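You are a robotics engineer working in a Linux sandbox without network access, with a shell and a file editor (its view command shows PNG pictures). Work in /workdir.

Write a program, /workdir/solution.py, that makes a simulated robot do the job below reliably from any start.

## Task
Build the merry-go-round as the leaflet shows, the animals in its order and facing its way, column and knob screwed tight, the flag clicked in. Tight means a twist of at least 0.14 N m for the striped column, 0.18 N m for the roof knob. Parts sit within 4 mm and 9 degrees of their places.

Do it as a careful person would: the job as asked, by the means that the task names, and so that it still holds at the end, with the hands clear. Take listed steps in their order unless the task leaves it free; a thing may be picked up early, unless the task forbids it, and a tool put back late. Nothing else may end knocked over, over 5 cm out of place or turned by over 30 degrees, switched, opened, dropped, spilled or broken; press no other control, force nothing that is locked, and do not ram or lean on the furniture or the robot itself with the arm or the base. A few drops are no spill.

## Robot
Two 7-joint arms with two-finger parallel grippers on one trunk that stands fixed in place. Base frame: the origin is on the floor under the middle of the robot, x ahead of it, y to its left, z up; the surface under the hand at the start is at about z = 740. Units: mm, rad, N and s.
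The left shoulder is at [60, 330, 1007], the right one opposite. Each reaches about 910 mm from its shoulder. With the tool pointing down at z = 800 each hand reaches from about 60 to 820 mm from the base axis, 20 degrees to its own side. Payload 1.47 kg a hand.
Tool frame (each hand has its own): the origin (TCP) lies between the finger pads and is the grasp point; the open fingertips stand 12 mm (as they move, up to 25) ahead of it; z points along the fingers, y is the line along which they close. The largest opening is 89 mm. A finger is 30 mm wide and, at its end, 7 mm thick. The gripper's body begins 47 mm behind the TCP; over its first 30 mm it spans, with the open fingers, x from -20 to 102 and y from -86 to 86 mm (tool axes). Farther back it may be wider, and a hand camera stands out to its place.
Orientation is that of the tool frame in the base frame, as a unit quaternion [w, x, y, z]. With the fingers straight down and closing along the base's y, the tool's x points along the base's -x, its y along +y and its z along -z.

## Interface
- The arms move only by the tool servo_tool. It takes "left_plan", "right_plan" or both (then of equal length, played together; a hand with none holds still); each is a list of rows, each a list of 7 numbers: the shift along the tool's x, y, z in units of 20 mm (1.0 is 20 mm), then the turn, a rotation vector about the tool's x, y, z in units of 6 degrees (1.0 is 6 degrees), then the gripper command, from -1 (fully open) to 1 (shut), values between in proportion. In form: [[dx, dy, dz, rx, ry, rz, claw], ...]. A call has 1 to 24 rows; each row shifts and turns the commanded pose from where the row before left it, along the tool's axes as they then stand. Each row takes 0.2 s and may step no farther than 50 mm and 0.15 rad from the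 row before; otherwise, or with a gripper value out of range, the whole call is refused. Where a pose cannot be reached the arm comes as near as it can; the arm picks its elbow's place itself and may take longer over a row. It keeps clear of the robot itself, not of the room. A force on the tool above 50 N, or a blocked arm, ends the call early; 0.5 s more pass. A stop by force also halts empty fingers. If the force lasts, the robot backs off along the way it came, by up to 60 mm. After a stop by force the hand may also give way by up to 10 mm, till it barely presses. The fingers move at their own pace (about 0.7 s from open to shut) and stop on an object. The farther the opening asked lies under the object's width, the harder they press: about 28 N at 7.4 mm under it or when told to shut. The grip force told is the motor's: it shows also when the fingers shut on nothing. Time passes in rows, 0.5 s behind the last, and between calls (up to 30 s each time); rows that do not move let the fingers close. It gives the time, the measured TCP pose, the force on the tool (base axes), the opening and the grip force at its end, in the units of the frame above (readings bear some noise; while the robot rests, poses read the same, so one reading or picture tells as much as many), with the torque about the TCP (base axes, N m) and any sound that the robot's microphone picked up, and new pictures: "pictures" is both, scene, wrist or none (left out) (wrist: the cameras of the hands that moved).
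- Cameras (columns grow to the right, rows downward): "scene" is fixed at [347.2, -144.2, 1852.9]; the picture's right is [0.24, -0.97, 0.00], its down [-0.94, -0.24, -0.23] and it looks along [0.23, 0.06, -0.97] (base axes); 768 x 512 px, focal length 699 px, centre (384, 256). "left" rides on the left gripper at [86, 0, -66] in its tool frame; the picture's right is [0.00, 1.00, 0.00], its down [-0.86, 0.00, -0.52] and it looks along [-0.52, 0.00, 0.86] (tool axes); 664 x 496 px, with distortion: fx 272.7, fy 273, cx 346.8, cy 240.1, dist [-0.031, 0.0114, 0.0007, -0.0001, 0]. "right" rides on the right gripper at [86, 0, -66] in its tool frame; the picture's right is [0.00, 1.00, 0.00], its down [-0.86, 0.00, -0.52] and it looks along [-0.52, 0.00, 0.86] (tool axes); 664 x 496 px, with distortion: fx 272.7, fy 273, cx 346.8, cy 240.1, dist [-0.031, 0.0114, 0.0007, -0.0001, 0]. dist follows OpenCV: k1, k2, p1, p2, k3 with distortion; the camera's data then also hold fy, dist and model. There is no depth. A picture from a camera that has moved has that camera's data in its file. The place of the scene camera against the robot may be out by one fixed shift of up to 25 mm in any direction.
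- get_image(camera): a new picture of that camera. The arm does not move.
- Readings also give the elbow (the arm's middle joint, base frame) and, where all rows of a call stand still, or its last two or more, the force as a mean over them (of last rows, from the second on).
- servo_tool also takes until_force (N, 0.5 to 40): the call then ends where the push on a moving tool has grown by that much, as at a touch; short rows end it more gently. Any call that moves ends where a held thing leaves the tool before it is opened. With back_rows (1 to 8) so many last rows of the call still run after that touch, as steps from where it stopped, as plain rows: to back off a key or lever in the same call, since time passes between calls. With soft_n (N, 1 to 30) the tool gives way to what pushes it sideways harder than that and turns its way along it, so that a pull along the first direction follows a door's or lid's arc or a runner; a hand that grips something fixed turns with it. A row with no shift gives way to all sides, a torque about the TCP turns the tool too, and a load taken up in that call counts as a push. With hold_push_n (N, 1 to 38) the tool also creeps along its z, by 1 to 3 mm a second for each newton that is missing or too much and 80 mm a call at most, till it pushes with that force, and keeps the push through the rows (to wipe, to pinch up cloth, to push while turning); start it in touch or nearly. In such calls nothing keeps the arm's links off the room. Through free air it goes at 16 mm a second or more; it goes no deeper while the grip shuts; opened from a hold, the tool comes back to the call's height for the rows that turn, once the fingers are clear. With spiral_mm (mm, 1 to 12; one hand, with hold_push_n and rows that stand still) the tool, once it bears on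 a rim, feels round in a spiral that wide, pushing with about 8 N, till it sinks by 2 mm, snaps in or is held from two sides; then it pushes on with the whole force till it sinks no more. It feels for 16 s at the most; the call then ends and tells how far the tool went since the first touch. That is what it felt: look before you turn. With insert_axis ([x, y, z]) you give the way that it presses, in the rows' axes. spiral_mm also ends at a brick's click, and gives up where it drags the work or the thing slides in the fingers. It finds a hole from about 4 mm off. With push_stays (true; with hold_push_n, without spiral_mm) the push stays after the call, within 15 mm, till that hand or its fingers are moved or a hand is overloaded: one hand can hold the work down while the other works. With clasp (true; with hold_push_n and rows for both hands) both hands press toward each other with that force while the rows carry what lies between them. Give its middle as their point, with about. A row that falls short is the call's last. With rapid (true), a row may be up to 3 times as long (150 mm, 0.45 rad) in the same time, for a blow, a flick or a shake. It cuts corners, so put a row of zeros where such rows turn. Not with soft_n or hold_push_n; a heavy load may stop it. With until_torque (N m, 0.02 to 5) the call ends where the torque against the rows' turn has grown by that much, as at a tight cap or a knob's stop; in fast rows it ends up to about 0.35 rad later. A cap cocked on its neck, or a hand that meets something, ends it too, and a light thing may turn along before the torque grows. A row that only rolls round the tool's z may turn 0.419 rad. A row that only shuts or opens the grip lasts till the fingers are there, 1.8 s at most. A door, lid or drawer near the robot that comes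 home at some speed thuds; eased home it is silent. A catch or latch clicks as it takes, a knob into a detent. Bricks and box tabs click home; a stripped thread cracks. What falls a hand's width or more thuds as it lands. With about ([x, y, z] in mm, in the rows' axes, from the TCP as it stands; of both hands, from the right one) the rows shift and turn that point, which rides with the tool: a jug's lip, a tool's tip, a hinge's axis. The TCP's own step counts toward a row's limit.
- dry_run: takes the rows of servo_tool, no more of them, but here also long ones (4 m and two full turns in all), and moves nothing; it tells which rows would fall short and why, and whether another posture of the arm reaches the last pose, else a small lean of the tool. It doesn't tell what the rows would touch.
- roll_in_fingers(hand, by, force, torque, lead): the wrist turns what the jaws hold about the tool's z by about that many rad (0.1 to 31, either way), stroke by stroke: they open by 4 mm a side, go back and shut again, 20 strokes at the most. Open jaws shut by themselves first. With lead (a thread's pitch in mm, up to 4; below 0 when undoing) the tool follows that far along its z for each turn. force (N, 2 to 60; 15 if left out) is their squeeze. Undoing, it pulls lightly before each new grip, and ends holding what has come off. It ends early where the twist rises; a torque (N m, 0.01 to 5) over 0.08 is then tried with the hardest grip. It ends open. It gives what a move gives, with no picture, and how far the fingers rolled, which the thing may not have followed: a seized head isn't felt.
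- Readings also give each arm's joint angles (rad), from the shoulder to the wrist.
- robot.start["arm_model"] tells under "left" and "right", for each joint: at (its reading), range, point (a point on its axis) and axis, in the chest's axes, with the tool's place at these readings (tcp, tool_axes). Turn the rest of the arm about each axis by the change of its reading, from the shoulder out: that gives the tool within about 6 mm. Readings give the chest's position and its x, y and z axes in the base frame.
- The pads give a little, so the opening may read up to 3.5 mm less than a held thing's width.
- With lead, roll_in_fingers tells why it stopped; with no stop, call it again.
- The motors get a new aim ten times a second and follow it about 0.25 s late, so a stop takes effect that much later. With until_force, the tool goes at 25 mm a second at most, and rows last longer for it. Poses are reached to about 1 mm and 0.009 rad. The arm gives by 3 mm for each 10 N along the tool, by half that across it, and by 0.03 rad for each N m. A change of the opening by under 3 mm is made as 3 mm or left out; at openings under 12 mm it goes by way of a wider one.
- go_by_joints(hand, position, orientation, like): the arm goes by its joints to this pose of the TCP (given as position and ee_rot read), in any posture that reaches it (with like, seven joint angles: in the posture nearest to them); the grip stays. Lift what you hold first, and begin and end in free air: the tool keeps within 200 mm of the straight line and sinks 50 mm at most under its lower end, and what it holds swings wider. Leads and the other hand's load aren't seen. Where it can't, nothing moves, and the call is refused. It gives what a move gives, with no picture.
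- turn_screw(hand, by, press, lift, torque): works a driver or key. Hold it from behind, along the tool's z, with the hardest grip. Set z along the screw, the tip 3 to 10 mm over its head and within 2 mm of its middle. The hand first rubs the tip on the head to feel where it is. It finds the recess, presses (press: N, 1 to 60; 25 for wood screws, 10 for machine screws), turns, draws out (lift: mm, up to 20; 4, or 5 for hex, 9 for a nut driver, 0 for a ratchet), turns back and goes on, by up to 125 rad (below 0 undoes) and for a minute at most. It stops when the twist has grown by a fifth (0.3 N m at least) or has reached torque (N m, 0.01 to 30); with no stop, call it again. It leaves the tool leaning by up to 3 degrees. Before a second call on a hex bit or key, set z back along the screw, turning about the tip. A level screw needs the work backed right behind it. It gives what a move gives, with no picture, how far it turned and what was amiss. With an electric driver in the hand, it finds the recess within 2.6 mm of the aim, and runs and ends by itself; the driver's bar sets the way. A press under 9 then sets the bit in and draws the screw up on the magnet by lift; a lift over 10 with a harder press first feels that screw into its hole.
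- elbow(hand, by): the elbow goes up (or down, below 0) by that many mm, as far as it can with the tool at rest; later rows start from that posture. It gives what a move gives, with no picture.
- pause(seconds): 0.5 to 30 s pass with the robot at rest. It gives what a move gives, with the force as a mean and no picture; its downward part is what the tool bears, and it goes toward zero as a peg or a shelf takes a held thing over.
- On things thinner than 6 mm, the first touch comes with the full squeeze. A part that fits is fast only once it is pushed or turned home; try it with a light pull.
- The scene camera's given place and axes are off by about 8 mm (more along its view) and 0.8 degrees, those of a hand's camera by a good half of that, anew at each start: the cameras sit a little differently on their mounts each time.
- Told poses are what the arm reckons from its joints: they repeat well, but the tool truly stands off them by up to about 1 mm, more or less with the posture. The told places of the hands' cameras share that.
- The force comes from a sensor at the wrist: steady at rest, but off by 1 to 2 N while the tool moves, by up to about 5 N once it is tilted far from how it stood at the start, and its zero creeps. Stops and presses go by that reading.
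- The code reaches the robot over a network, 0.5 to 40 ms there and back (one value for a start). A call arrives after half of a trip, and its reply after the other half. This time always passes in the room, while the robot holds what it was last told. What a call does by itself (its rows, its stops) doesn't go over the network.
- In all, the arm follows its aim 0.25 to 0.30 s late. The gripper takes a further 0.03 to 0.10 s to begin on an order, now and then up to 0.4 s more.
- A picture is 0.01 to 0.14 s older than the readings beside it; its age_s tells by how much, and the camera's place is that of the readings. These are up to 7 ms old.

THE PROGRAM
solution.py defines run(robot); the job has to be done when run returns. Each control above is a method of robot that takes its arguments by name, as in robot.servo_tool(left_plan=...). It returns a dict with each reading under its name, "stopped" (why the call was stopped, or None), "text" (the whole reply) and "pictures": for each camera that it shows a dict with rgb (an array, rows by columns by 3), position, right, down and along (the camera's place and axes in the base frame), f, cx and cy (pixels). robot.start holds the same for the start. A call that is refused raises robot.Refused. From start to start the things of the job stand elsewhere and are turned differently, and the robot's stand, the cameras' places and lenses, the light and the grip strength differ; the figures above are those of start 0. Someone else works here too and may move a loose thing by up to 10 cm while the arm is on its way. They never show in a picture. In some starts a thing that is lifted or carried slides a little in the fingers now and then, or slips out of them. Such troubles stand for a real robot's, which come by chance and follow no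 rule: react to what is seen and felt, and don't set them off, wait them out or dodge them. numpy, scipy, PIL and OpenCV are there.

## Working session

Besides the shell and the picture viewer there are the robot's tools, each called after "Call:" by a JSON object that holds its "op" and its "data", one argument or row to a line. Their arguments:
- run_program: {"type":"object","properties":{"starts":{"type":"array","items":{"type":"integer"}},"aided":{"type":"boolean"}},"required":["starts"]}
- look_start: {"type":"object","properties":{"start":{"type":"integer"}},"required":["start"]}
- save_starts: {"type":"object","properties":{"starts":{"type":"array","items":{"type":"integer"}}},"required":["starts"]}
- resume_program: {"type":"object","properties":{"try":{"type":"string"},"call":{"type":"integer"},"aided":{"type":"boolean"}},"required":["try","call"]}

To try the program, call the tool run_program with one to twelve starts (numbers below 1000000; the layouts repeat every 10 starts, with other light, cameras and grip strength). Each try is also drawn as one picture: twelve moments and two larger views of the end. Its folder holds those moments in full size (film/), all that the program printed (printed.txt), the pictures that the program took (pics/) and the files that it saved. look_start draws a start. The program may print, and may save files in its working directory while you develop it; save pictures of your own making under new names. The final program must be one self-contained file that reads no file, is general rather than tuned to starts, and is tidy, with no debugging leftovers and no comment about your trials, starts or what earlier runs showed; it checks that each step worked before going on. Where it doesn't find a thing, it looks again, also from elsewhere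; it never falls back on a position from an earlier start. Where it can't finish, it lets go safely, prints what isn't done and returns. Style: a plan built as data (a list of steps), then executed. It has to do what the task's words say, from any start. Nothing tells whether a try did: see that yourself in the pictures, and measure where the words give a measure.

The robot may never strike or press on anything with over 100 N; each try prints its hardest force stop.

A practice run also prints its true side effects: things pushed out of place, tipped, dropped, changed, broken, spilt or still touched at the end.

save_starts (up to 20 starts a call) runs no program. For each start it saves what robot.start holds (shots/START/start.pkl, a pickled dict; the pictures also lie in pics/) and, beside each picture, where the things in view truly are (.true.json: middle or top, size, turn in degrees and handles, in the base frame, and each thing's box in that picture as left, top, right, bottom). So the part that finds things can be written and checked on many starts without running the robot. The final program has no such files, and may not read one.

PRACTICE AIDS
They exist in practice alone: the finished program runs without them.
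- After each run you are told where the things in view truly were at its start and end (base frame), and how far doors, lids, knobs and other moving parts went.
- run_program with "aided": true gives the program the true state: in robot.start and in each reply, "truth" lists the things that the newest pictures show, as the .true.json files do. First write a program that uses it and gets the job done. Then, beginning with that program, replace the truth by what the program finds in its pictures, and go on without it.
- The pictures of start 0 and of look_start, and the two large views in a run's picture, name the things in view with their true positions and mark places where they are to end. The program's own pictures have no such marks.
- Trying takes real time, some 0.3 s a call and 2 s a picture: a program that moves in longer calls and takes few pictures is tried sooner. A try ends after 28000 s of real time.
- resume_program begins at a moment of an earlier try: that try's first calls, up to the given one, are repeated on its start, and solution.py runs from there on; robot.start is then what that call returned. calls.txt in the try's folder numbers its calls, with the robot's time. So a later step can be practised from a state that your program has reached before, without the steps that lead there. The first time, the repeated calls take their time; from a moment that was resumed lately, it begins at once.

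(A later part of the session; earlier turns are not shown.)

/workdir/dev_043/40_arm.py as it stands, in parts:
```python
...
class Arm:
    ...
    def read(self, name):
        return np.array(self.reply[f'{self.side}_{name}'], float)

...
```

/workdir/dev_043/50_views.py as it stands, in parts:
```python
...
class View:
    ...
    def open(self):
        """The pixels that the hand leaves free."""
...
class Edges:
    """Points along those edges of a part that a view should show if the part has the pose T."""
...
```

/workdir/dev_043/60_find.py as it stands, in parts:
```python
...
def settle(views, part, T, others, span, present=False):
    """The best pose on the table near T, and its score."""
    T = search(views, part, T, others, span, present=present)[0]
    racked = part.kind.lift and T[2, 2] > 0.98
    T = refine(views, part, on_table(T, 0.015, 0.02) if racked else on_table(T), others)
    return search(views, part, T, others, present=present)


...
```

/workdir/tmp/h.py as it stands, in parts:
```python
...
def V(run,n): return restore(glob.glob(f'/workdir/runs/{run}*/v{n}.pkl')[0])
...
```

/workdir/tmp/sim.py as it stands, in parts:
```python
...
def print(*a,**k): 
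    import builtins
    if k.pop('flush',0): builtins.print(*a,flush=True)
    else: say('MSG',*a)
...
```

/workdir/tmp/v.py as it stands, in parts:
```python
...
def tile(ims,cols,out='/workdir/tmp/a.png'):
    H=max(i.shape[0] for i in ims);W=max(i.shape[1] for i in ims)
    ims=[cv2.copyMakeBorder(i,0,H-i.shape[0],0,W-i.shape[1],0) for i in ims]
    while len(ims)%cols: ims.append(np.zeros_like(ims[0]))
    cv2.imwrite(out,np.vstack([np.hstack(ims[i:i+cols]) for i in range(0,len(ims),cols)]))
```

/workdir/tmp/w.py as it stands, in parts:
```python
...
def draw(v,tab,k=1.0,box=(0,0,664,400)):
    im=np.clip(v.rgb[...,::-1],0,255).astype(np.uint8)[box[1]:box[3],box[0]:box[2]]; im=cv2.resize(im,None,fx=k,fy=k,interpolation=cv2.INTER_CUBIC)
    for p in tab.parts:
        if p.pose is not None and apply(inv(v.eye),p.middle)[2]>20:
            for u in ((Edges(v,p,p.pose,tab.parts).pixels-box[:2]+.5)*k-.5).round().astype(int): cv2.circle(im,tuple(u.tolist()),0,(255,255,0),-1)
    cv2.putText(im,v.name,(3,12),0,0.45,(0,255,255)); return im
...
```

```bash
cd /workdir && cat dev/70_table.py dev/90_plan.py
```

```text
# ---------------------------------------------------------------------------------------------------- the table

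NUDGE = 150.0               # how far from where it was a part is looked for first
ROUGHLY = 7.0               # how far off a poor view of the toy may be
OVER_ALL = TABLE_Z + 95     # the height that clears every loose part


class Table:
    """What is known of the things on the table, kept up to date from pictures."""

    def __init__(self, names):
        self.parts = [Part(name) for name in names]

    def __getitem__(self, name):
        return next(part for part in self.parts if part.name == name)

    def all(self, name, built):
        return [part for part in self.parts if part.name == name and part.built == built]

    @property
    def toy(self):
        return [part for part in self.parts if part.built]

    @property
    def riders(self):
        """The parts that turn with the platform."""
        return [part for part in self.toy if part.name == 'platform' or part.slot is not None]

    @property
    def loose(self):
        return [part for part in self.parts if part.pose is not None and part.kind.grips and not part.built]

    @property
    def missing(self):
        return [part for part in self.parts if part.pose is None]

    def clouds(self, *without):
        return [apply(part.pose, part.shape.cloud) for part in self.parts if part.pose is not None and part not in without]

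    def headroom(self, load, way):
        """The height at which a load passes over the loose parts along a way, even if they have been moved since."""
        near = [part for part in self.loose if part is not load and not part.racked
                and min(norm(T[:2, 3] - part.middle[:2]) for T in way) < 100 + part.shape.radius + load.shape.radius]
        top = max((apply(part.pose, part.shape.corners)[:, 2].max() for part in near), default=TABLE_Z + 15)
        return OVER_ALL if self.missing else min(OVER_ALL, top + 20)

    def carry(self, parts, change):
        for part in parts:
            part.pose = change @ part.pose

    def spin(self, angle):
        self.carry(self.riders, turned(np.eye(4), Z * angle, self['platform'].pose[:3, 3]))

    def discover(self, views):
        """Looks in the pictures for the parts whose places are not known."""
        for name in dict.fromkeys(part.name for part in self.missing if part.name not in ('leaflet', 'holder')):
            wanted = [part for part in self.missing if part.name == name]
            for part, T in zip(wanted, find(views, wanted[0], wanted[0].stances, self.parts, len(wanted))):
                part.pose = T
        poles, holder = self.all('pole', built=False), self['holder']
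        if holder.pose is None and sum(pole.pose is not None for pole in poles) == 4:
            holder.pose = find_holder(views, holder, poles, self.parts)[0]
            for pole in poles:
                pole.pose = pose(pole.pose[:3, 3], holder.pose[:3, :3])

    def examine(self, views, part):
        """Makes out in pictures from close by how a part lies that was found from afar; tells whether it is there."""
        rough, part.pose = part.pose, None
        self.discover(views)
        if part.pose is None and views:
            T, score = polish(views, part, rough, self.parts, True)
            part.pose = T if score > FOUND else None
        return part.pose is not None

    def relocate(self, view, part):
        """Measures a loose part anew, at its old place or near it; tells whether the picture shows it."""
        best = settle([view], part, part.pose, self.parts, 3, True)
        if best[1] < (SEEN if part.name == 'pole' else 0.78):
            rivals = [search([view], part, T, self.parts, present=True)
                      for T in find([view], part, [part.pose], self.parts, 3, True)]
            rivals = [(T, score - 0.05) for T, score in [locate([view], part, part.pose, self.parts, 9, True), *rivals]
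                      if apart(T, part.pose)[0] < (NUDGE if score > FOUND + 0.04 else 15)]
            best = max([best, *rivals], key=lambda result: result[1] - 0.04 * apart(result[0], part.pose)[1])
        part.pose = best[0] if best[1] > SEEN - 0.04 else part.pose
        return best[1] > SEEN - 0.04

    def review(self, view, *but):
        """Follows up the loose parts that are no longer where the picture should show them."""
        for part in self.loose:
            limit = SEEN - 0.1 if part.name == 'pole' else FOUND
            if (part not in but and view.scale(part.middle) > 0.55 and Edges(view, part, part.pose, self.parts).share > 0.8
                    and search([view], part, part.pose, self.parts, 4, present=True)[1] < limit):
                self.relocate(view, part)

    def check_neighbours(self, views, fallen):
        """A part that falls may push others aside, topple them or knock them off the platform."""
        toy_in_sight = any(self.track_toy(view, ROUGHLY) for view in views)
        for part in self.loose + self.riders[1:] * toy_in_sight:
            clear = [view for view in views if Edges(view, part, part.pose, self.parts).share > 0.6]
            if part is fallen or len(clear) < 2:
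                continue
            was = part.pose, part.built, part.slot, None
            T, score = settle(clear, part, part.pose, self.parts, 3, True)
            if score > (SEEN if part.racked or part.built else 0.7):
                part.pose = part.pose if part.built else T
                continue
            part.lose()
            self.discover(views)
            if was[1] and (part.pose is None or part.pose[2, 2] > 0.95 and part.pose[2, 3] > TABLE_Z + 30):
                part.pose, part.built, part.slot, part.lost_at = was
            elif part.pose is None:
                part.pose = was[0]

    def toy_shift(self, view):
        """How far the toy has been shifted along the table, judged by its round parts."""
        def best(offset, span):
            self.carry(self.toy, pose(offset))
            others = [part for part in self.parts if part.slot is None]
            sets = [edges for edges in (Edges(view, part, part.pose, others, 140) for part in others if part.built) if edges]
            self.carry(self.toy, pose(-offset))
            shift, score = best_shift(sets, span, present=span < 10)
            return offset + shift, evidence(sets, score)

        tries = [best(np.r_[x, y, 0], 21) for x, y in itertools.product(range(-120, 121, 40), repeat=2)
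                 if math.hypot(x, y) < 130]
        for count, span in ((6, 10), (3, 4)):
            tries = [best(offset, span) for offset, _ in sorted(tries, key=lambda result: -result[1])[:count]]
        return max(tries, key=lambda result: result[1])[0]

    def track_toy(self, view, ignore=0.0):
        """Measures where the toy stands and how its platform is turned; shifts of less than `ignore` are left out."""
        broad = [part for part in self.toy if part.broad]
        anchor = broad[-1] if broad[-1].name != 'roof' or view.eye[2, 3] > broad[-1].pose[2, 3] + 40 else broad[-2]
        poles = self.all('pole', built=True) * (anchor.name == 'platform')
        model = Part('platform', platform_shape(tuple(pole.slot for pole in poles))) if poles else anchor
        others = [part for part in self.parts if part is not anchor and part not in poles]
        T, score = settle([view], model, anchor.pose, others, 4, True)
        if 0 < score < 0.86:
            shift = self.toy_shift(view)
            self.carry(self.toy, pose(shift))
            rival = locate([view], model, anchor.pose, others, 4, True)
            self.carry(self.toy, pose(-shift))
            if rival[1] > max(score + 0.03, FOUND if norm(shift) > 10 else SEEN):
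                T, score = rival
        turn = wrap(heading(T[:, 0]) - heading(anchor.pose[:, 0]), SQUARE) * (anchor.name == 'platform')
        if score > SEEN and max(apart(anchor.pose, T)[0], abs(turn) * HOLE_RADIUS) > ignore:
            self.move_toy(anchor, T)
            if 0 < len(poles) < 4:
                self.move_toy(anchor, refine([view], anchor, on_table(anchor.pose), self.parts, (2, 1.5)))
            if poles:
                self.track_riders(view)
        return score > SEEN

    def track_riders(self, view):
        """The platform looks the same after a quarter turn: only what stands on it tells which way round it is."""
        riders, weights = [part for part in self.riders if part.slot is not None], [0.2, 0, 0, 0]
        for quarter in range(4):
            scores = [search([view], part, part.pose, self.parts, 2, present=True)[1] for part in riders]
            weights[quarter] += sum(score - 0.45 for score in scores if score)
            self.spin(SQUARE)
        self.spin(SQUARE * np.argmax(weights) * (len(riders) != 4))

    def move_toy(self, anchor, T):
        self.carry(self.toy, pose(np.r_[T[:2, 3] - anchor.pose[:2, 3], 0]))
        if anchor.name == 'platform':
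            self.spin(wrap(heading(T[:, 0]) - heading(anchor.pose[:, 0]), SQUARE))

    def track_upright(self, view, part):
        """Measures how a pole leans, or else the toy's place by this part; tells how well the picture bears that out."""
        lean, play = 0.002, 1.5
        if part.name == 'pole':
            lean, play, part.pose = 0.025, 0.3, self['platform'].pose @ hole(part.slot) @ pose(Z * POLE_FOOT)
        guess = Guess(part.pose, part.pose @ pose(Z * 8), (play, play, 0.4, lean, lean, 0.015))
        T = refine([view], part, guess, self.parts, (5, 3.5, 2.5, 1.5))
        score = search([view], part, T, self.parts, present=True)[1]
        if score > SEEN and part.name == 'pole':
            part.pose = T
        elif score > SEEN and part.slot is None and Edges(view, part, T, self.parts).share > 0.6:
            self.carry(self.toy, pose(np.r_[(apply(T, part.heart) - part.middle)[:2], 0]))
        return score

    def track_load(self, view):
        """Measures how the part sits in the hand; tells how far it has slid.

        A slide straight down is readily believed; any other takes a clear gain in the picture, a swivel a clearer one.
        """
        arm, part = view.arm, view.arm.load
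        frame, believed = view.tool @ pose(apply(arm.hold, arm.grip.point)), view.tool @ arm.hold

        def fit(T, slide=0.5, swivel=0.004):
            return refine([view], part, Guess(T, frame, (slide, 0.3, slide, 0.004, swivel, 0.01)), ())

        part.pose, thin = fit(believed), 0.2 * (part.name == 'pole')
        sunk = fit(max((shifted(believed, -Z * depth) for depth in (3, 4.5, 6, 7.5, 9, 11)),
                       key=lambda T: advantage(view, part, T, part.pose, 1)))
        tries = {angle: search([view], part, turned(believed, view.tool[:3, 1] * rad(angle), frame[:3, 3]), (), 8,
                               view.tool[:3, [0, 2]].T, True) for angle in range(-20, 21, 4)}
        slid, swivelled = fit(tries[0][0], 4), fit(max(tries.values(), key=lambda result: result[1])[0], 4, 0.08)
        for rival, pixels, margin in ((sunk, 1, 0.1), (slid, 2, 0.15 + thin), (swivelled, 2, 0.35 + thin)):
            if advantage(view, part, rival, part.pose, pixels) > margin:
                part.pose = rival
        arm.hold = inv(view.tool) @ part.pose
        return apart(believed, part.pose)




# ---------------------------------------------------------------------------------------------------- the plan

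@dataclass
class Step:
    part: str
    host: str                   # the part that takes it
    seat: float                 # how high over the host's foot its own ends up
    travel: float               # how far it slides from where it enters ...
    thread: float = 0.0         # ... and how far it is then screwed
    torque: float = 0.0         # N m; the least that counts as tight
    play: float = 1.5           # how far off it may be and still go in
    ahead: int = 0              # for an animal, how many poles it rides ahead of the pony
    finish: Callable = Builder.release


TRIES = 7                                           # at each step
RIDERS = ('pony', 'elephant', 'rabbit', 'lion')     # the leaflet's order; they all face anticlockwise, seen from above

PLAN = [
    Step('bearing ring', 'base', seat=32, travel=43, play=3),
    Step('platform', 'base', seat=40, travel=35, play=3),
    Step('column', 'base', seat=75, travel=6.5, thread=5, torque=0.14, finish=Builder.screw_column),
    *(Step('pole', 'platform', seat=POLE_FOOT, travel=13.5) for _ in range(4)),
    *(Step(animal, 'pole', seat=26.5, travel=71, play=1, ahead=ahead) for ahead, animal in enumerate(RIDERS)),
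    Step('roof', 'column', seat=90, travel=63),
    Step('crown ring', 'column', seat=136, travel=17),
    Step('knob', 'column', seat=144, travel=2, thread=7, torque=0.18, play=1, finish=Builder.screw_knob),
    Step('flag', 'knob', seat=15, travel=11, play=2, finish=Builder.click_in),
]


@dataclass
class Job:
    """How far a step has got. If its part comes off again, it has to be done anew."""
    step: Step
    tries: int = 0
    arm: Arm = None
    part: Part = None
    fast: bool = False
    checked: bool = False

    @property
    def placed(self):
        return self.part is not None and self.part.built

    @property
    def done(self):
        return self.placed and self.checked


def run(robot):
    builder, jobs = Builder(robot), [Job(step) for step in PLAN]
    surveyed = any(builder.safely(builder.survey) for _ in range(2))
    if surveyed and not builder.safely(builder.clear_site):
        builder.recover()
    while (to_do := [job for job in jobs if not job.done]) and surveyed and to_do[0].tries < TRIES:
        if not builder.safely(builder.attempt, to_do[0]):
            builder.recover()
    builder.stand_clear()
    print('not done: ' + ', '.join(job.step.part for job in to_do) if to_do else 'the merry-go-round is built')
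```

```bash
cd /workdir && for s in 101 104 108 109; do echo "--- $s"; grep -nE '!!|Error|practice|left the tool|SLID' runs/043_start$s/log.txt | cut -c1-170; done
```

```text
--- 101
225: 377  ?? SLID elephant [-2.1  0.3  1.5] down is [-0.6 -0.   0.8] tilt 1
231: 383  ?? SLID elephant [-5.1 -0.4  3.2] down is [-0.6 -0.   0.8] tilt 3
252: 411  ?? SLID rabbit [-9.7  0.  22.4] down is [-0.6 -0.   0.8] tilt 1
278: 446  servo l [533.9  78.3 959. ] F [ 0.  -0.1  0.5] gap 0.0 heard: thud | stopped in row 23 (left hand): the held thing left the tool
280: 446  !! Dropped the lion slipped out of the fingers
300: 484     ?? SLID lion [ 0.   3.  -0.1] down is [0.5 0.  0.8] tilt 90
333: 549  ?? SLID lion [-2.9  0.2  4.7] down is [-0.6 -0.   0.8] tilt 1
356: 581  ?? practice drop roof [ 603.2 -106.3 1034.1]
358: 584  !! Dropped the roof slipped out of the fingers
376: 619     ?? SLID roof [ 0.2 12.5  2.4] down is [ 0.  -0.9  0.5] tilt 166
379: 625     ?? SLID roof [-0.6 -4.5  2. ] down is [-0.   1.   0.2] tilt 27
407: 669  !! Moved the roof has been moved
466: 770  ?? practice drop knob [517.7 -89.3 964.1]
469: 773  !! Dropped the knob slipped out of the fingers
497: 816    !! Moved there is no room beside the knob
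593: 964  !! Moved the toy has been moved
632:1036  !! Moved the toy has been moved
--- 104
54: 140  ?? practice drop platform [563.2  42.8 865.9]
56: 143  !! Dropped the platform slipped out of the fingers
104: 228  !! Moved the toy has been moved
133: 281  !! Moved the toy has been moved
372: 656  ?? practice drop roof [ 521.7 -228.8 1031.3]
375: 659  !! Dropped the roof slipped out of the fingers
467: 794  !! Moved the toy has been moved
495: 846  !! Moved the toy has been moved
526: 900  !! Moved the toy has been moved
551: 949  !! Moved the toy has been moved
581:1002  !! Moved the toy has been moved
608:1049     servo r [ 444.2 -227.   898.2] F [ 0.1 -0.4  0.6] gap 0.0 heard: thud | stopped in row 6 (right hand): the held thing left the tool
610:1049     !! Dropped the flag slipped out of the fingers
--- 108
61: 154  ?? practice drop platform [588.3  62.7 857.5]
63: 157  !! Dropped the platform slipped out of the fingers
200: 367  servo l [636.9 119.1 989.9] F [-0.3  0.  -0.3] gap 0.0 heard: thud | stopped in row 17 (left hand): the held thing left the tool
202: 367  !! Dropped the pole slipped out of the fingers
255: 472  ?? SLID pony [-2.1  0.2  2.7] down is [-0.6  0.   0.8] tilt 2
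350: 616  !! Moved the roof has been moved
368: 644  ?? SLID roof [-0.2  0.4  3.7] down is [-0.  0.  1.] tilt 0
410: 699  ?? practice drop knob [605.2 -96.4 982.4]
413: 702  !! Dropped the knob slipped out of the fingers
494: 833  !! Moved the toy has been moved
--- 109
80: 176  !! Moved the toy has been moved
243: 415  ?? practice drop elephant [578.3 225.2 844.6]
245: 418  !! Dropped the elephant slipped out of the fingers
293: 505     ?? SLID elephant [ 1.8  0.5 -2.1] down is [0.6 0.  0.8] tilt 84
343: 592  ?? SLID rabbit [ 2.5 -0.1 -2.3] down is [-0.6  0.2  0.8] tilt 13
369: 629  ?? SLID lion [ 0.3 -0.1 -2.2] down is [-0.6  0.2  0.8] tilt 15
406: 679  ?? practice drop roof [ 547.9   37.1 1015.3]
409: 682  !! Dropped the roof slipped out of the fingers
436: 731     ?? SLID roof [  1.2 -13.1   1.3] down is [0.  0.9 0.5] tilt 166
441: 739     ?? SLID roof [0.7 5.  4.5] down is [-0.  -1.   0.2] tilt 26
```

```bash
cd /workdir && sed -n 66,84p runs/043_start109/log.txt | cut -c1-190; echo; sed -n 452,468p runs/043_start104/log.txt | cut -c1-190; echo; sed -n 580,594p runs/043_start101/log.txt | cut -c1-190; echo;  sed -n 482,495p runs/043_start108/log.txt | cut -c1-190
```

```text
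 156 confirm L platform
 157  track_toy v157 -> True platform off [0.9 0.1 0.1] yaw -1 tilt 0/0.1
 157  track_upright v157 platform -> 0.84 platform off [0.9 0.1 0.1] yaw -1 tilt 0/0.1
 157 == step 2 column t=260.9 cpu=42 pics=33
 157 arrange [28] column -> 1.6 L (32, 190, 90, 0, 0) site(base,None) spin 0 
 157 pick L column (32, 190, 90, 0, 0)
 161  elbow l 140 [ 0.1  0.8  0.4  1.2 -0.3  1.1 -1.4]
 163  relocate v163 column -> True column off [ 0.3  0.7 -0.4] yaw -0 tilt 90/90.1
 165  relocate v165 column -> True column off [ 0.4  0.7 -0.2] yaw 0 tilt 90/90.0
 169 line_up L site(base,None)
 170  track_load v170 -> (0.41,0.00) column off [ 0.1  0.9 -0.2] yaw 0 tilt 90/89.8
 170  lookout v170 site(base,None) -> None 
 174  elbow l 102 [ 1.2  1.  -0.4  1.3 -0.9  1.8  2.3]
 176  track_toy v176 7.00 -> False platform off [0.9 0.1 0.1] yaw -1 tilt 0/0.1
 176  !! Moved the toy has been moved
 176 recover
 176  put_back L
 176   set_down L site(None,None)
 176    line_up L site(None,None)

 773  track_toy v773 -> True platform off [-0.1  0.7  0.1] yaw -1 tilt 0/0.0
 773  track_upright v773 knob -> 0.74 knob off [ 0.1 -0.2 -0.6] yaw -0 tilt 0/0.0
 773 == step 14 flag t=1588.2 cpu=218 pics=160
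 773 arrange [3] flag -> 2.9 R (16, 282, 90, 0, 0) site(knob,None) spin 0 
 773 pick R flag (16, 282, 90, 0, 0)
 778  relocate v778 flag -> True flag off [ 0.6 -0.9 -0.5] yaw -1 tilt 92/90.0
 780  relocate v780 flag -> True flag off [ 0.5 -0.4 -0.5] yaw -0 tilt 92/90.0
 784 line_up R site(knob,None)
 785  track_load v785 -> (0.20,0.00) flag off [ 0.2 -0.6 -0.4] yaw 0 tilt 92/90.0
 785  lookout v785 site(knob,None) -> [544  57 974]z[ 5 -9  0]x[ 0  0 10] 
 790  track_load v790 -> (0.42,0.00) flag off [-1.  -0.9  0.1] yaw -3 tilt 2/0.1
 790  track_toy v790 -> True platform off [-0.   0.6  0.1] yaw -1 tilt 0/0.0
 790  track_upright v790 knob -> 0.80 knob off [-0.2 -0.2 -0.6] yaw -0 tilt 0/0.0
 793  track_toy v793 7.00 -> False platform off [-0.3  0.9  0.1] yaw -1 tilt 0/0.0
 794  track_toy v794 7.00 -> False platform off [-0.3  0.9  0.1] yaw -1 tilt 0/0.0
 794  !! Moved the toy has been moved
 794 recover

 935 pick L flag (16, 282, 90, 0, 0)
 939  elbow r 250 [-0.5 -0.6 -0.3  2.4  0.8  1.5 -1.9]
 945  elbow l 100 [ 0.6  0.4  0.3  1.7 -0.1  1.1 -2. ]
 947  relocate v947 flag -> True flag off [0.3 0.6 0. ] yaw -0 tilt 92/90.0
 949  relocate v949 flag -> True flag off [0.3 0.9 0. ] yaw -1 tilt 92/90.0
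 953 line_up L site(knob,None)
 954  track_load v954 -> (0.55,0.00) flag off [-0.3  1.3 -0.4] yaw -0 tilt 92/90.1
 954  lookout v954 site(knob,None) -> [525 -77 973]z[8 6 0]x[ 0  0 10] 
 960  track_load v960 -> (0.20,0.00) flag off [ 0.3 -0.9 -0.2] yaw -3 tilt 2/0.2
 960  track_toy v960 -> True platform off [-0.3 -1.1  0.3] yaw -0 tilt 0/0.0
 960  track_upright v960 knob -> 0.83 knob off [-0.6  0.5 -0.3] yaw 0 tilt 0/0.0
 963  track_toy v963 7.00 -> False platform off [-0.6 -0.6  0.3] yaw -0 tilt 0/0.0
 964  track_toy v964 7.00 -> False platform off [-0.6 -0.6  0.3] yaw -0 tilt 0/0.0
 964  !! Moved the toy has been moved
 964 recover

 812 arrange [3] flag -> 3.2 R (16, 282, 90, 0, 0) site(knob,None) spin 0 
 812 pick R flag (16, 282, 90, 0, 0)
 817  relocate v817 flag -> True flag off [ 0.8 -1.6 -0.4] yaw 1 tilt 92/90.1
 819  relocate v819 flag -> True flag off [ 1.1 -1.8 -0.3] yaw 0 tilt 92/90.1
 823 line_up R site(knob,None)
 824  track_load v824 -> (0.67,0.01) flag off [ 0.3 -0.6 -0.8] yaw -0 tilt 92/90.2
 824  lookout v824 site(knob,None) -> [569  37 974]z[ 5 -9  0]x[ 0  0 10] 
 829  track_load v829 -> (0.49,0.00) flag off [-0.9 -1.2 -0.3] yaw -2 tilt 2/0.1
 829  track_toy v829 -> True platform off [-1.1 -0.1  0.3] yaw -0 tilt 0/0.1
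 829  track_upright v829 knob -> 0.80 knob off [-0.9 -0.4 -0.3] yaw -0 tilt 0/0.1
 832  track_toy v832 7.00 -> False platform off [-1.1 -0.4  0.3] yaw -0 tilt 0/0.1
 833  track_toy v833 7.00 -> False platform off [-1.1 -0.4  0.3] yaw -0 tilt 0/0.1
 833  !! Moved the toy has been moved
 833 recover
```

```bash
cd /workdir && cat dev/trace.py; cat tmp/h.py tmp/w.py tmp/g1.py tmp/k4.py
```

```text
# ---- development trace (not part of the final program)
import pickle, time, traceback
np.set_printoptions(suppress=True, linewidth=200, precision=1)
DEV = dict(depth=0, n=0, truth={}, t0=time.process_time(), pics=0)
TRUE_NAMES = {'merry-go-round base': 'base', 'round platform': 'platform', 'square pole': 'pole', 'striped roof': 'roof', 'striped column': 'column', 'roof knob': 'knob', 'peg flag': 'flag'}
def log(*a):
    with open('log.txt', 'a') as f: print(f"{DEV['n']:4d}" + ' ' * DEV['depth'], *a, file=f)
def extra(l): return ' | '.join(x.split('; the commanded pose')[0][:170] for x in l['text'].split('\n') if not x.startswith(('left_', 'right_', 'chest', 'time', 'pictures', 'truth')) and 'joints allow' not in x)
def brief(v):
    if isinstance(v, Arm): return v.side[0].upper()
    if isinstance(v, Part): return v.name
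    if isinstance(v, Step): return v.part
    if isinstance(v, Grip): return str(v.name)
    if isinstance(v, Site): return f"site({v.host and v.host.name},{v.slot})"
    if isinstance(v, Choice): return f'{v.cost:.1f} {brief(v.arm)} {brief(v.grip)} {brief(v.site)} spin {v.spin}'
    if isinstance(v, View): return 'v%d' % v.number
    if isinstance(v, np.ndarray) and v.shape == (4, 4): return f'{v[:3, 3].round().astype(int)}z{(v[:3, 2] * 10).round().astype(int)}x{(v[:3, 0] * 10).round().astype(int)}'
    if isinstance(v, float): return f'{v:.2f}'
    if isinstance(v, tuple) and len(v) < 4: return '(' + ','.join(map(brief, v)) + ')'
    if isinstance(v, list): return f'[{len(v)}]'
    return str(v)[:60]
def off(part):
    ts = [t for t in DEV['truth'].get(part.name, [])]
    if part.pose is None or not ts: return ''
    c = apply(part.pose, part.shape.corners); mid = apply(part.pose, part.shape.middle)
    t = min(ts, key=lambda t: norm(np.array(t['centre']) - mid))
    return f"{part.name} off {mid - t['centre']} yaw {np.degrees(wrap(heading(part.pose[:, 0]) - rad(t['yaw']), part.kind.period or 1e-9)):.0f} tilt {t['tilt']}/{np.degrees(math.acos(min(1, part.pose[2, 2]))):.1f}"
def traced(cls, name, after=None, quiet=False):
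    f = getattr(cls, name)
    def g(self, *a, **k):
        if not quiet: log(name, *map(brief, a))
        DEV['depth'] += 1
        try:
            r = f(self, *a, **k)
        except Trouble as e:
            if not hasattr(e, 'told'): e.told = 1; log('!!', type(e).__name__, e)
            raise
        finally:
            DEV['depth'] -= 1
        if quiet: log(name, *map(brief, a), '->', brief(r), after(self, *a) if after else '')
        return r
    setattr(cls, name, g)
for _n in 'calibrate_camera inspect pick line_up enter lower turn_tight make_handy relay spin straddle recover confirm seek look_round haul set_down drag clear_site unwind put_back let_down'.split():
    if hasattr(Builder, _n): traced(Builder, _n)
traced(Builder, 'sink', lambda s, a, site, b: f'h {site.height(a.load):.1f} F {a.read("contact_force")}', True); traced(Builder, "arrange", quiet=True); traced(Builder, 'lookout', quiet=True); traced(Builder, 'starts_thread', lambda s, a: f'{a.tool[:3, 3]} F {a.read("contact_force")}', True); traced(Builder, 'push_home', quiet=True)
traced(Table, 'relocate', lambda s, v, p: off(p), True); traced(Table, 'track_upright', lambda s, v, p: off(p), True)
traced(Table, 'track_load', lambda s, v: off(v.arm.load), True); traced(Table, 'track_toy', lambda s, v, *a: off(s['platform'] if s['platform'].built else s['base']), True)
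traced(Table, 'discover', lambda s, *a: ([(p.name, [(t['centre'], t['tilt']) for t in DEV['truth'].get(p.name, [])][:4 if p.lost_at is not None else 0]) for p in s.missing], [(off(p), p.middle.round()) for p in s.parts if p.lost_at is not None and p.pose is not None]), True)
_travel = Builder.travel
def travel(self, arm, goal):
    try: _travel(self, arm, goal)
    except Trouble as e: log('travel failed', brief(arm), brief(arm.aim), brief(goal), arm.read('joint angles'), e); raise
Builder.travel = travel
_look = Arm.look
def look(self):
    v = _look(self); v.number = DEV['n']; DEV['pics'] += 1
    if self.load and DEV['truth'].get(self.load.name):
        t = min(DEV['truth'][self.load.name], key=lambda t: norm(np.array(t['centre']) - self.load.middle)); c = apply(inv(self.tool), t['centre'])
        if DEV.get('held') is not self.taken_from: DEV['held'], DEV['c'] = self.taken_from, apply(self.hold, self.load.shape.middle)
        if norm(c - DEV['c']) > 2.2: log('?? SLID', self.load.name, c - DEV['c'], 'down is', -self.tool[2, :3], 'tilt', t['tilt'])
        DEV['c'] = c
    pickle.dump(dict(DEV['picture'][self.side], tool=self.tool, gap=self.gap, side=self.side, truth=DEV['raw'], mount=self.mount, gain=self.gain, load=self.load and (self.load.name, self.hold, vars(self.grip)), parts=[(p.name, p.pose, p.built, p.slot) for p in DEV['builder'].table.parts]), open(f'v{v.number}.pkl', 'wb'))
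    return v
Arm.look = look
class Spy:
    def __init__(s, robot): s.robot = robot; s.start = robot.start; s.Refused = robot.Refused
    def __getattr__(s, name):
        def call(**k):
            DEV['n'] += 1; r = getattr(s.robot, name)(**k)
            if name == 'get_image':
                DEV['picture'], DEV['raw'] = r['pictures'], r.get('truth'); DEV['truth'] = {}
                for t in r.get('truth') or []: DEV['truth'].setdefault(TRUE_NAMES.get(t['name'], t['name'].replace('wooden ', '')), []).append(t)
            elif name == 'elbow': log('elbow', k['hand'][0], round(k['by']), np.array(r[k['hand'] + '_joint angles']))
            elif name == 'dry_run':
                if 'fall short' in r['text']: log('dry', r['text'][:200].replace('\n', ' '))
            else:
                side = k.get('hand') or ('left' if 'left_plan' in k else 'right'); e = extra(r).replace('the force on the tool changed by as much as was asked', 'touch')
                if e or name != 'servo_tool' or 'hold_push_n' in k or DEV.get('e'): log(name[:5], side[0], np.array(r[side + '_position']), 'F', np.array(r[side + '_contact_force']), 'gap', r[side + '_finger_gap'], e)
                DEV['e'] = 'touch' in e
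            DEV['time'] = r.get('time', DEV.get('time'))
            if (DEV['time'] or 0) > DEV.get('until', 600): log('!! time cap'); print('time cap'); raise SystemExit
            return r
        return call
_attempt = Builder.attempt
def attempt(self, job):
    step = job.step; number = [k for k, s in enumerate(PLAN) if s is step][0]
    if number < DEV.get('skip', 0) and not job.tries:
        job.part, job.fast, job.checked, job.tries, job.arm = self.table.all(step.part, built=True)[max(0, number - 3) * (step.part == 'pole')], True, True, 1, self.arms[0]
        return
    if not job.tries:
        state = dict(step=number, parts=[(p.pose, p.built, p.slot) for p in self.table.parts], arms=[(a.mount, a.gain, a.opening) for a in self.arms], n=DEV['n'], time=DEV.get('time'))
        pickle.dump(state, open(f'state{number}.pkl', 'wb'))
        log(f"== step {number} {step.part} t={DEV.get('time')} cpu={time.process_time() - DEV['t0']:.0f} pics={DEV['pics']}")
        if number >= STOP: raise SystemExit
        DEV['until'] = (DEV.get('time') or 1e5) + 1100
    try: _attempt(self, job)
    except Trouble: raise
    except Exception: log('!! Error', traceback.format_exc()); raise
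Builder.attempt = attempt
_survey = Builder.survey
def survey(self):
    DEV['builder'] = self
    if RESUME:
        state = pickle.loads(RESUME); DEV['skip'], DEV['n'] = state['step'], state['n']; DEV['time'] = state.get('time')
        for p, v in zip(self.table.parts, state['parts']): p.pose, p.built, p.slot = v
        for a, v in zip(self.arms, state['arms']): a.mount, a.gain, a.opening = v
        return
    _survey(self)
    for a in self.arms: log('mount', a.mount[:3, 3], np.degrees(rotvec(a.mount)))
Builder.survey = survey
_run = run
def run(robot):
    try: _run(Spy(robot))
    except SystemExit: pass
    except Exception: log(traceback.format_exc()); print(traceback.format_exc()[-300:])
    log(f"== end t={DEV.get('time')} cpu={time.process_time() - DEV['t0']:.0f} pics={DEV['pics']}")
BASES = np.array([[809, -43, 553, -39, 723, 103], [838, 8, 611, -50, 758, 199], [834, 25, 590, -29, 745, 234], [819, -178, 588, -65, 735, 150], [841, -28, 555, -31, 733, 243], [830, 53, 590, -30, 749, 188], [828, -31, 517, -12, 743, 121], [812, -62, 623, -166, 731, 110], [806, -100, 579, -52, 748, 249], [841, 151, 530, 76, 764, 305]])
_servo = Arm.servo
def servo(arm, poses, **options):
    if arm.load and DROP and not options:
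        base = DEV['builder'].table['base'].pose[:3, 3]
        todo = DEV.setdefault('drops', DROP.get('L%d' % np.linalg.norm(BASES - np.ravel([DEV['builder'].table[n].pose[:2, 3] for n in ('leaflet', 'base', 'holder')]), axis=1).argmin(), '').split(','))
        rng = np.random.default_rng(int(arm.taken_from[0, 3] * 100))
        far = rng.uniform(0.1, 0.9) * min(500, norm((arm.taken_from[:3, 3] - base)[:2]))
        ks = [k for k, T in enumerate(poses) if norm((apply(T @ arm.hold, arm.load.heart) - apply(arm.taken_from, arm.load.heart))[:2]) > far]
        if arm.load.name in todo and ks:
            todo.remove(arm.load.name); _servo(arm, poses[:ks[0] + 1]); log('?? practice drop', arm.load.name, arm.load.middle)
            tilt = arm.aim[:3, 1] * rng.uniform(-0.25, 0.25) * (0.4 if arm.load.broad else 1)
            _servo(arm, line(arm.aim, turned(arm.aim, tilt, arm.load.middle)))
            arm.opening = arm.gap + 12; _servo(arm, [arm.aim]); arm.opening = 0; _servo(arm, [arm.aim])
            if arm.load: raise Trouble('practice drop failed')
    return _servo(arm, poses, **options)
Arm.servo = servo
exec(open('/workdir/tmp/w.py').read().rsplit("if __name__",1)[0])
def V(run,n): return restore(glob.glob(f'/workdir/runs/{run}*/v{n}.pkl')[0])
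def true(v,name,near=None):
    ts=[tpose(t) for t in v.truth if tname(t)==name]
    return min(ts,key=lambda T:norm(T[:3,3]-near[:3,3])) if near is not None else ts[0]
# w.py RUN n1 n2 ... : overlay believed parts (before that picture was used) on saved views
import os; os.environ['UPTO']='89'
exec(open('/workdir/tmp/d.py').read())
def restore(f):
    p=pickle.load(open(f,'rb')); a=FakeArm(p['side']); a.mount=p['mount']; a.gain=p['gain']; v=load(f,{p['side']:a})
    tab=Table([q[0] for q in p['parts']])
    for part,q in zip(tab.parts,p['parts']): part.pose,part.built,part.slot=q[1:]
    if p['load']:
        a.hold=p['load'][1]; a.grip=Grip(**p['load'][2]); a.load=min([q for q in tab.parts if q.name==p['load'][0] and q.pose is not None],key=lambda q:norm(q.pose[:3,3]-(v.tool@a.hold)[:3,3]))
    return v,tab
def draw(v,tab,k=1.0,box=(0,0,664,400)):
    im=np.clip(v.rgb[...,::-1],0,255).astype(np.uint8)[box[1]:box[3],box[0]:box[2]]; im=cv2.resize(im,None,fx=k,fy=k,interpolation=cv2.INTER_CUBIC)
    for p in tab.parts:
        if p.pose is not None and apply(inv(v.eye),p.middle)[2]>20:
            for u in ((Edges(v,p,p.pose,tab.parts).pixels-box[:2]+.5)*k-.5).round().astype(int): cv2.circle(im,tuple(u.tolist()),0,(255,255,0),-1)
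    cv2.putText(im,v.name,(3,12),0,0.45,(0,255,255)); return im
if __name__=='__main__':
    d=glob.glob(f'/workdir/runs/{sys.argv[1]}*')[0]; ims=[]
    for a in sys.argv[2:]:
        n,*o=a.split(':'); v,tab=restore(f'{d}/v{n}.pkl')
        if o: b=tuple(map(int,o[0].split(','))); ims.append(draw(v,tab,min(664/(b[2]-b[0]),400/(b[3]-b[1])),b))
        else: ims.append(draw(v,tab))
    tile(ims,min(2,len(ims)))
# which haul would be chosen in a saved state
import os; os.environ['UPTO']='99'
exec(open('/workdir/tmp/d.py').read())
start=pickle.load(open('/workdir/shots/0/start.pkl','rb'))
class R: pass
def B(run,n):
    if n<0: n=max(int(os.path.basename(f)[1:-4]) for f in glob.glob(f'/workdir/runs/{run}*/v*.pkl'))
    r=R(); r.start=start; b=Builder(r); p=pickle.load(open(glob.glob(f'/workdir/runs/{run}*/v{n}.pkl')[0],'rb'))
    for part,q in zip(b.table.parts,p['parts']): part.pose,part.built,part.slot=q[1:]
    return b
if __name__=='__main__':
  for run,n,name in (('036_start60',333,'pole'),('036_start65',327,'pole'),('036_start61',196,'column'),('036_start63',812,'knob'),('036_start68',710,'lion'),('040_start76',421,'pole'),('040_start77',-1,'pole'),('040_start78',766,'flag')):
    b=B(run,n); part=b.table.all(name,False)[0]; t=time.time()
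    def ap(arm,part,grip):
        f=sys._getframe(2).f_locals; c=f['choice']; print(round(c.cost,1),c.arm.side,c.grip.name,c.grip.width,apply(c.site.pose,part.heart).round(),'clutch',round(b.best_clutch(part).cost,1),[(round(float(c.cost),1),*apply(c.site.pose,part.heart)[:2].round().tolist()) for c in itertools.islice(b.drags(part),2)],end=' '); raise Trouble
    b.approach=ap
    print(run,part.middle.round(),end=' ')
    try: print(b.haul(part))
    except Trouble: pass
    print(round(time.time()-t,1),'s')
exec(open('/workdir/tmp/g1.py').read().rsplit("if __name__",1)[0])
def setup(run,n):
    b=B(run,n); p=pickle.load(open(glob.glob(f'/workdir/runs/{run}*/v{n}.pkl')[0],'rb')); a=b.arms[p['side']=='left']
    for arm,T,gap in ((a,p['tool'],p['gap']),(b.other(a),b.other(a).home,88.9)):
        arm.reply={**arm.reply,f'{arm.side}_position':T[:3,3],f'{arm.side}_ee_rot':np.roll(Rotation.from_matrix(T[:3,:3]).as_quat(),1),f'{arm.side}_finger_gap':gap,f'{arm.side}_joint angles':arm.joints.solve([T])[0][0]}
        arm.aim,arm.opening=T,gap
    if p['load']:
        a.hold=p['load'][1]; a.grip=Grip(**p['load'][2]); a.load=min([q for q in b.table.parts if q.name==p['load'][0] and q.pose is not None],key=lambda q:norm(q.pose[:3,3]-(a.aim@a.hold)[:3,3]))
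    return b,a
def toolat(run,n): return pickle.load(open(glob.glob(f'/workdir/runs/{run}*/v{n}.pkl')[0],'rb'))['tool']
if __name__=='__main__':
  for run,n,m in (('040_start79',256,260),('042_start97',777,781)):
    b,a=setup(run,n); a.opening=24 if not a.load else 0; sp=b.space(a); goal=toolat(run,m)
    carry=sorted({b.table.headroom(a.load,line(a.aim,goal)),OVER_ALL}) if a.load else []
    legs=next(routes(a,goal,sp,carry),None)
    if legs is None: print(run,'no route'); continue
    way=[a.aim]+sum(legs,[])
    print(run,[(*T[:3,3].round().astype(int).tolist(),round(sp.room(a,[T]))) for T in way[:7]])
    print('  dense',[round(sp.room(a,[T])) for A,B in zip(way,way[1:]) for T in line(A,B,6)][:30])
```

```bash
cd /workdir && cat > tmp/n1.py <<'EOF'
exec(open('/workdir/tmp/h.py').read())
ims=[]
for run,n in (('043_start109',175),('043_start109',176),('043_start104',793),('043_start104',794),('043_start104',227),('043_start104',228)):
    v,tab=V(run,n)
    sc=[(p.name,round(settle([v],p,p.pose,[q for q in tab.parts if q is not p],4,True)[1],2),round(Edges(v,p,p.pose,tab.parts).share,2)) for p in tab.toy if p.slot is None]
    print(run,n,sc); ims.append(draw(v,tab))
tile(ims,2)
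EOF
OMP_NUM_THREADS=1 python3 tmp/n1.py
```

```text
043_start109 175 [('base', 0.0, 0.06), ('platform', 0.0, 0.08), ('bearing ring', 0.0, 0.0)]
043_start109 176 [('base', 0.27, 0.69), ('platform', 0.24, 0.96), ('bearing ring', 0.0, 0.0)]
043_start104 793 [('base', 0.0, 0.0), ('platform', 0.0, 0.0), ('roof', 0.0, 0.03), ('column', 0.0, 0.0), ('crown ring', 0.0, 0.05), ('bearing ring', 0.0, 0.0), ('knob', 0.7, 0.58)]
043_start104 794 [('base', 0.77, 0.57), ('platform', 0.58, 0.58), ('roof', 0.43, 0.79), ('column', 0.0, 0.16), ('crown ring', 0.1, 0.63), ('bearing ring', 0.0, 0.0), ('knob', 0.1, 0.78)]
043_start104 227 [('base', 0.0, 0.01), ('platform', 0.0, 0.12), ('bearing ring', 0.0, 0.0)]
043_start104 228 [('base', 0.31, 0.68), ('platform', 0.34, 0.91), ('bearing ring', 0.0, 0.0)]
```

View /workdir/tmp/a.png

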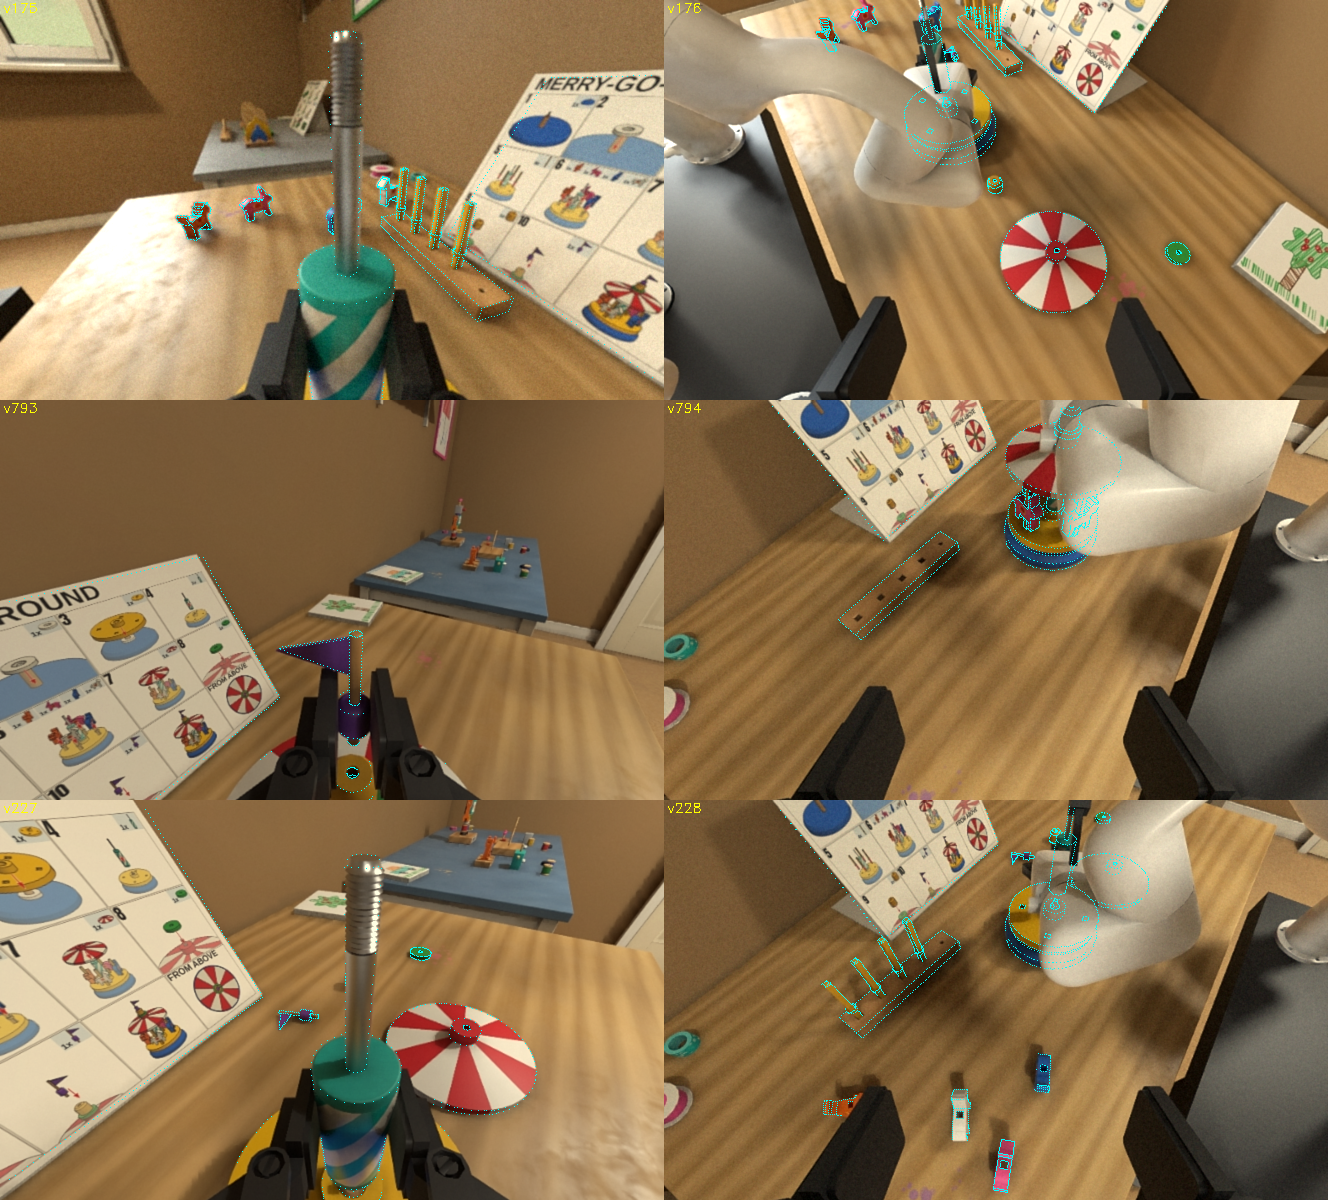

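```bash
cd /workdir && grep -B3 'toy has been moved' runs/043_start10[56]/log.txt | cut -d/ -f2- | cut -c1-150; echo; grep -nE '!!|practice|left the tool|SLID|== step' runs/043_start102/log.txt | cut -c1-160 | head -40
```

```text
043_start105/log.txt- 217  elbow r 110 [ 0.8  1.   0.2  1.3 -1.5  1.9  2.3]
043_start105/log.txt- 218  ?? SLID column [-3.5 -1.2  1.2] down is [-1. -0.  0.] tilt 0
043_start105/log.txt- 219  track_toy v219 7.00 -> False platform off [-0.7  0.7  0.5] yaw -1 tilt 0/0.2
043_start105/log.txt: 219  !! Moved the toy has been moved
--
043_start105/log.txt- 272  track_upright v272 base -> 0.88 base off [-1.7 -0.9  0.4] yaw 0 tilt 0/0.2
043_start105/log.txt- 275  track_toy v275 7.00 -> False platform off [-0.7  0.   0.5] yaw -0 tilt 0/0.2
043_start105/log.txt- 276  track_toy v276 7.00 -> False platform off [-0.7  0.   0.5] yaw -0 tilt 0/0.2
043_start105/log.txt: 276  !! Moved the toy has been moved
--
043_start106/log.txt- 221  lookout v221 site(base,None) -> None 
043_start106/log.txt- 225  elbow r 109 [ 1.   0.8  0.1  1.3 -1.1  1.8  2.3]
043_start106/log.txt- 227  track_toy v227 7.00 -> False platform off [ 0.1 -1.4  0.3] yaw -1 tilt 0/0.1
043_start106/log.txt: 227  !! Moved the toy has been moved
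--
043_start106/log.txt- 277  track_load v277 -> (1.25,0.01) column off [-1.9  1.1 -1.6] yaw -0 tilt 90/90.4
043_start106/log.txt- 277  lookout v277 site(base,None) -> None 
043_start106/log.txt- 282  track_toy v282 7.00 -> False platform off [ 0.1 -1.4  0.3] yaw -1 tilt 0/0.1
043_start106/log.txt: 282  !! Moved the toy has been moved

17:  82 == step 0 bearing ring t=133.5 cpu=28 pics=20
43: 114 == step 1 platform t=196.7 cpu=33 pics=26
53: 135  ?? practice drop platform [531.1 101.1 859.5]
55: 138  !! Dropped the platform slipped out of the fingers
85: 192 == step 2 column t=350.0 cpu=78 pics=43
120: 241 == step 3 pole t=543.0 cpu=88 pics=53
128: 259  ?? practice drop pole [ 667.6   90.4 1005.1]
131: 262  !! Dropped the pole slipped out of the fingers
160: 312 == step 4 pole t=711.5 cpu=176 pics=68
180: 340 == step 5 pole t=758.1 cpu=184 pics=74
200: 367 == step 6 pole t=799.8 cpu=190 pics=80
231: 415 == step 7 pony t=886.4 cpu=207 pics=89
237: 429  ?? SLID pony [ 1.1  0.2 -2.1] down is [-0.6  0.2  0.8] tilt 15
240: 431  servo l [350.  420.5 865.7] F [-0.3 -0.8 -0.5] gap 0.0 stopped in row 5 (left hand): the held thing left the tool
242: 431  !! Dropped the pony slipped out of the fingers
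265: 474     ?? SLID pony [ 2.1 -0.1  0.9] down is [ 0.5 -0.   0.8] tilt 88
306: 550 == step 8 elephant t=1229.7 cpu=366 pics=114
330: 587 == step 9 rabbit t=1299.3 cpu=380 pics=121
346: 616   !! Trouble the left arm cannot do that: it found no way there; nothing moved
407: 677   !! Trouble the left arm cannot do that: it found no way there; nothing moved
460: 756 == step 10 lion t=1474.4 cpu=408 pics=139
513: 848     ?? SLID lion [-0.7 -3.3  0.2] down is [0.5 0.  0.8] tilt 90
515: 850     servo l [381.3 125.9 805.5] F [ 0.8 -1.3  0.4] gap 31.6 stopped in row 4 (left hand): the held thing left the tool
517: 850     !! Moved the lion has slid, and hangs from the fingers
522: 850 !! Error Traceback (most recent call last):
569: 852 !! Error Traceback (most recent call last):
627: 853 !! Error Traceback (most recent call last):
674: 855 !! Error Traceback (most recent call last):
732: 856 !! Error Traceback (most recent call last):
779: 858 !! Error Traceback (most recent call last):
837: 859 !! Error Traceback (most recent call last):
```

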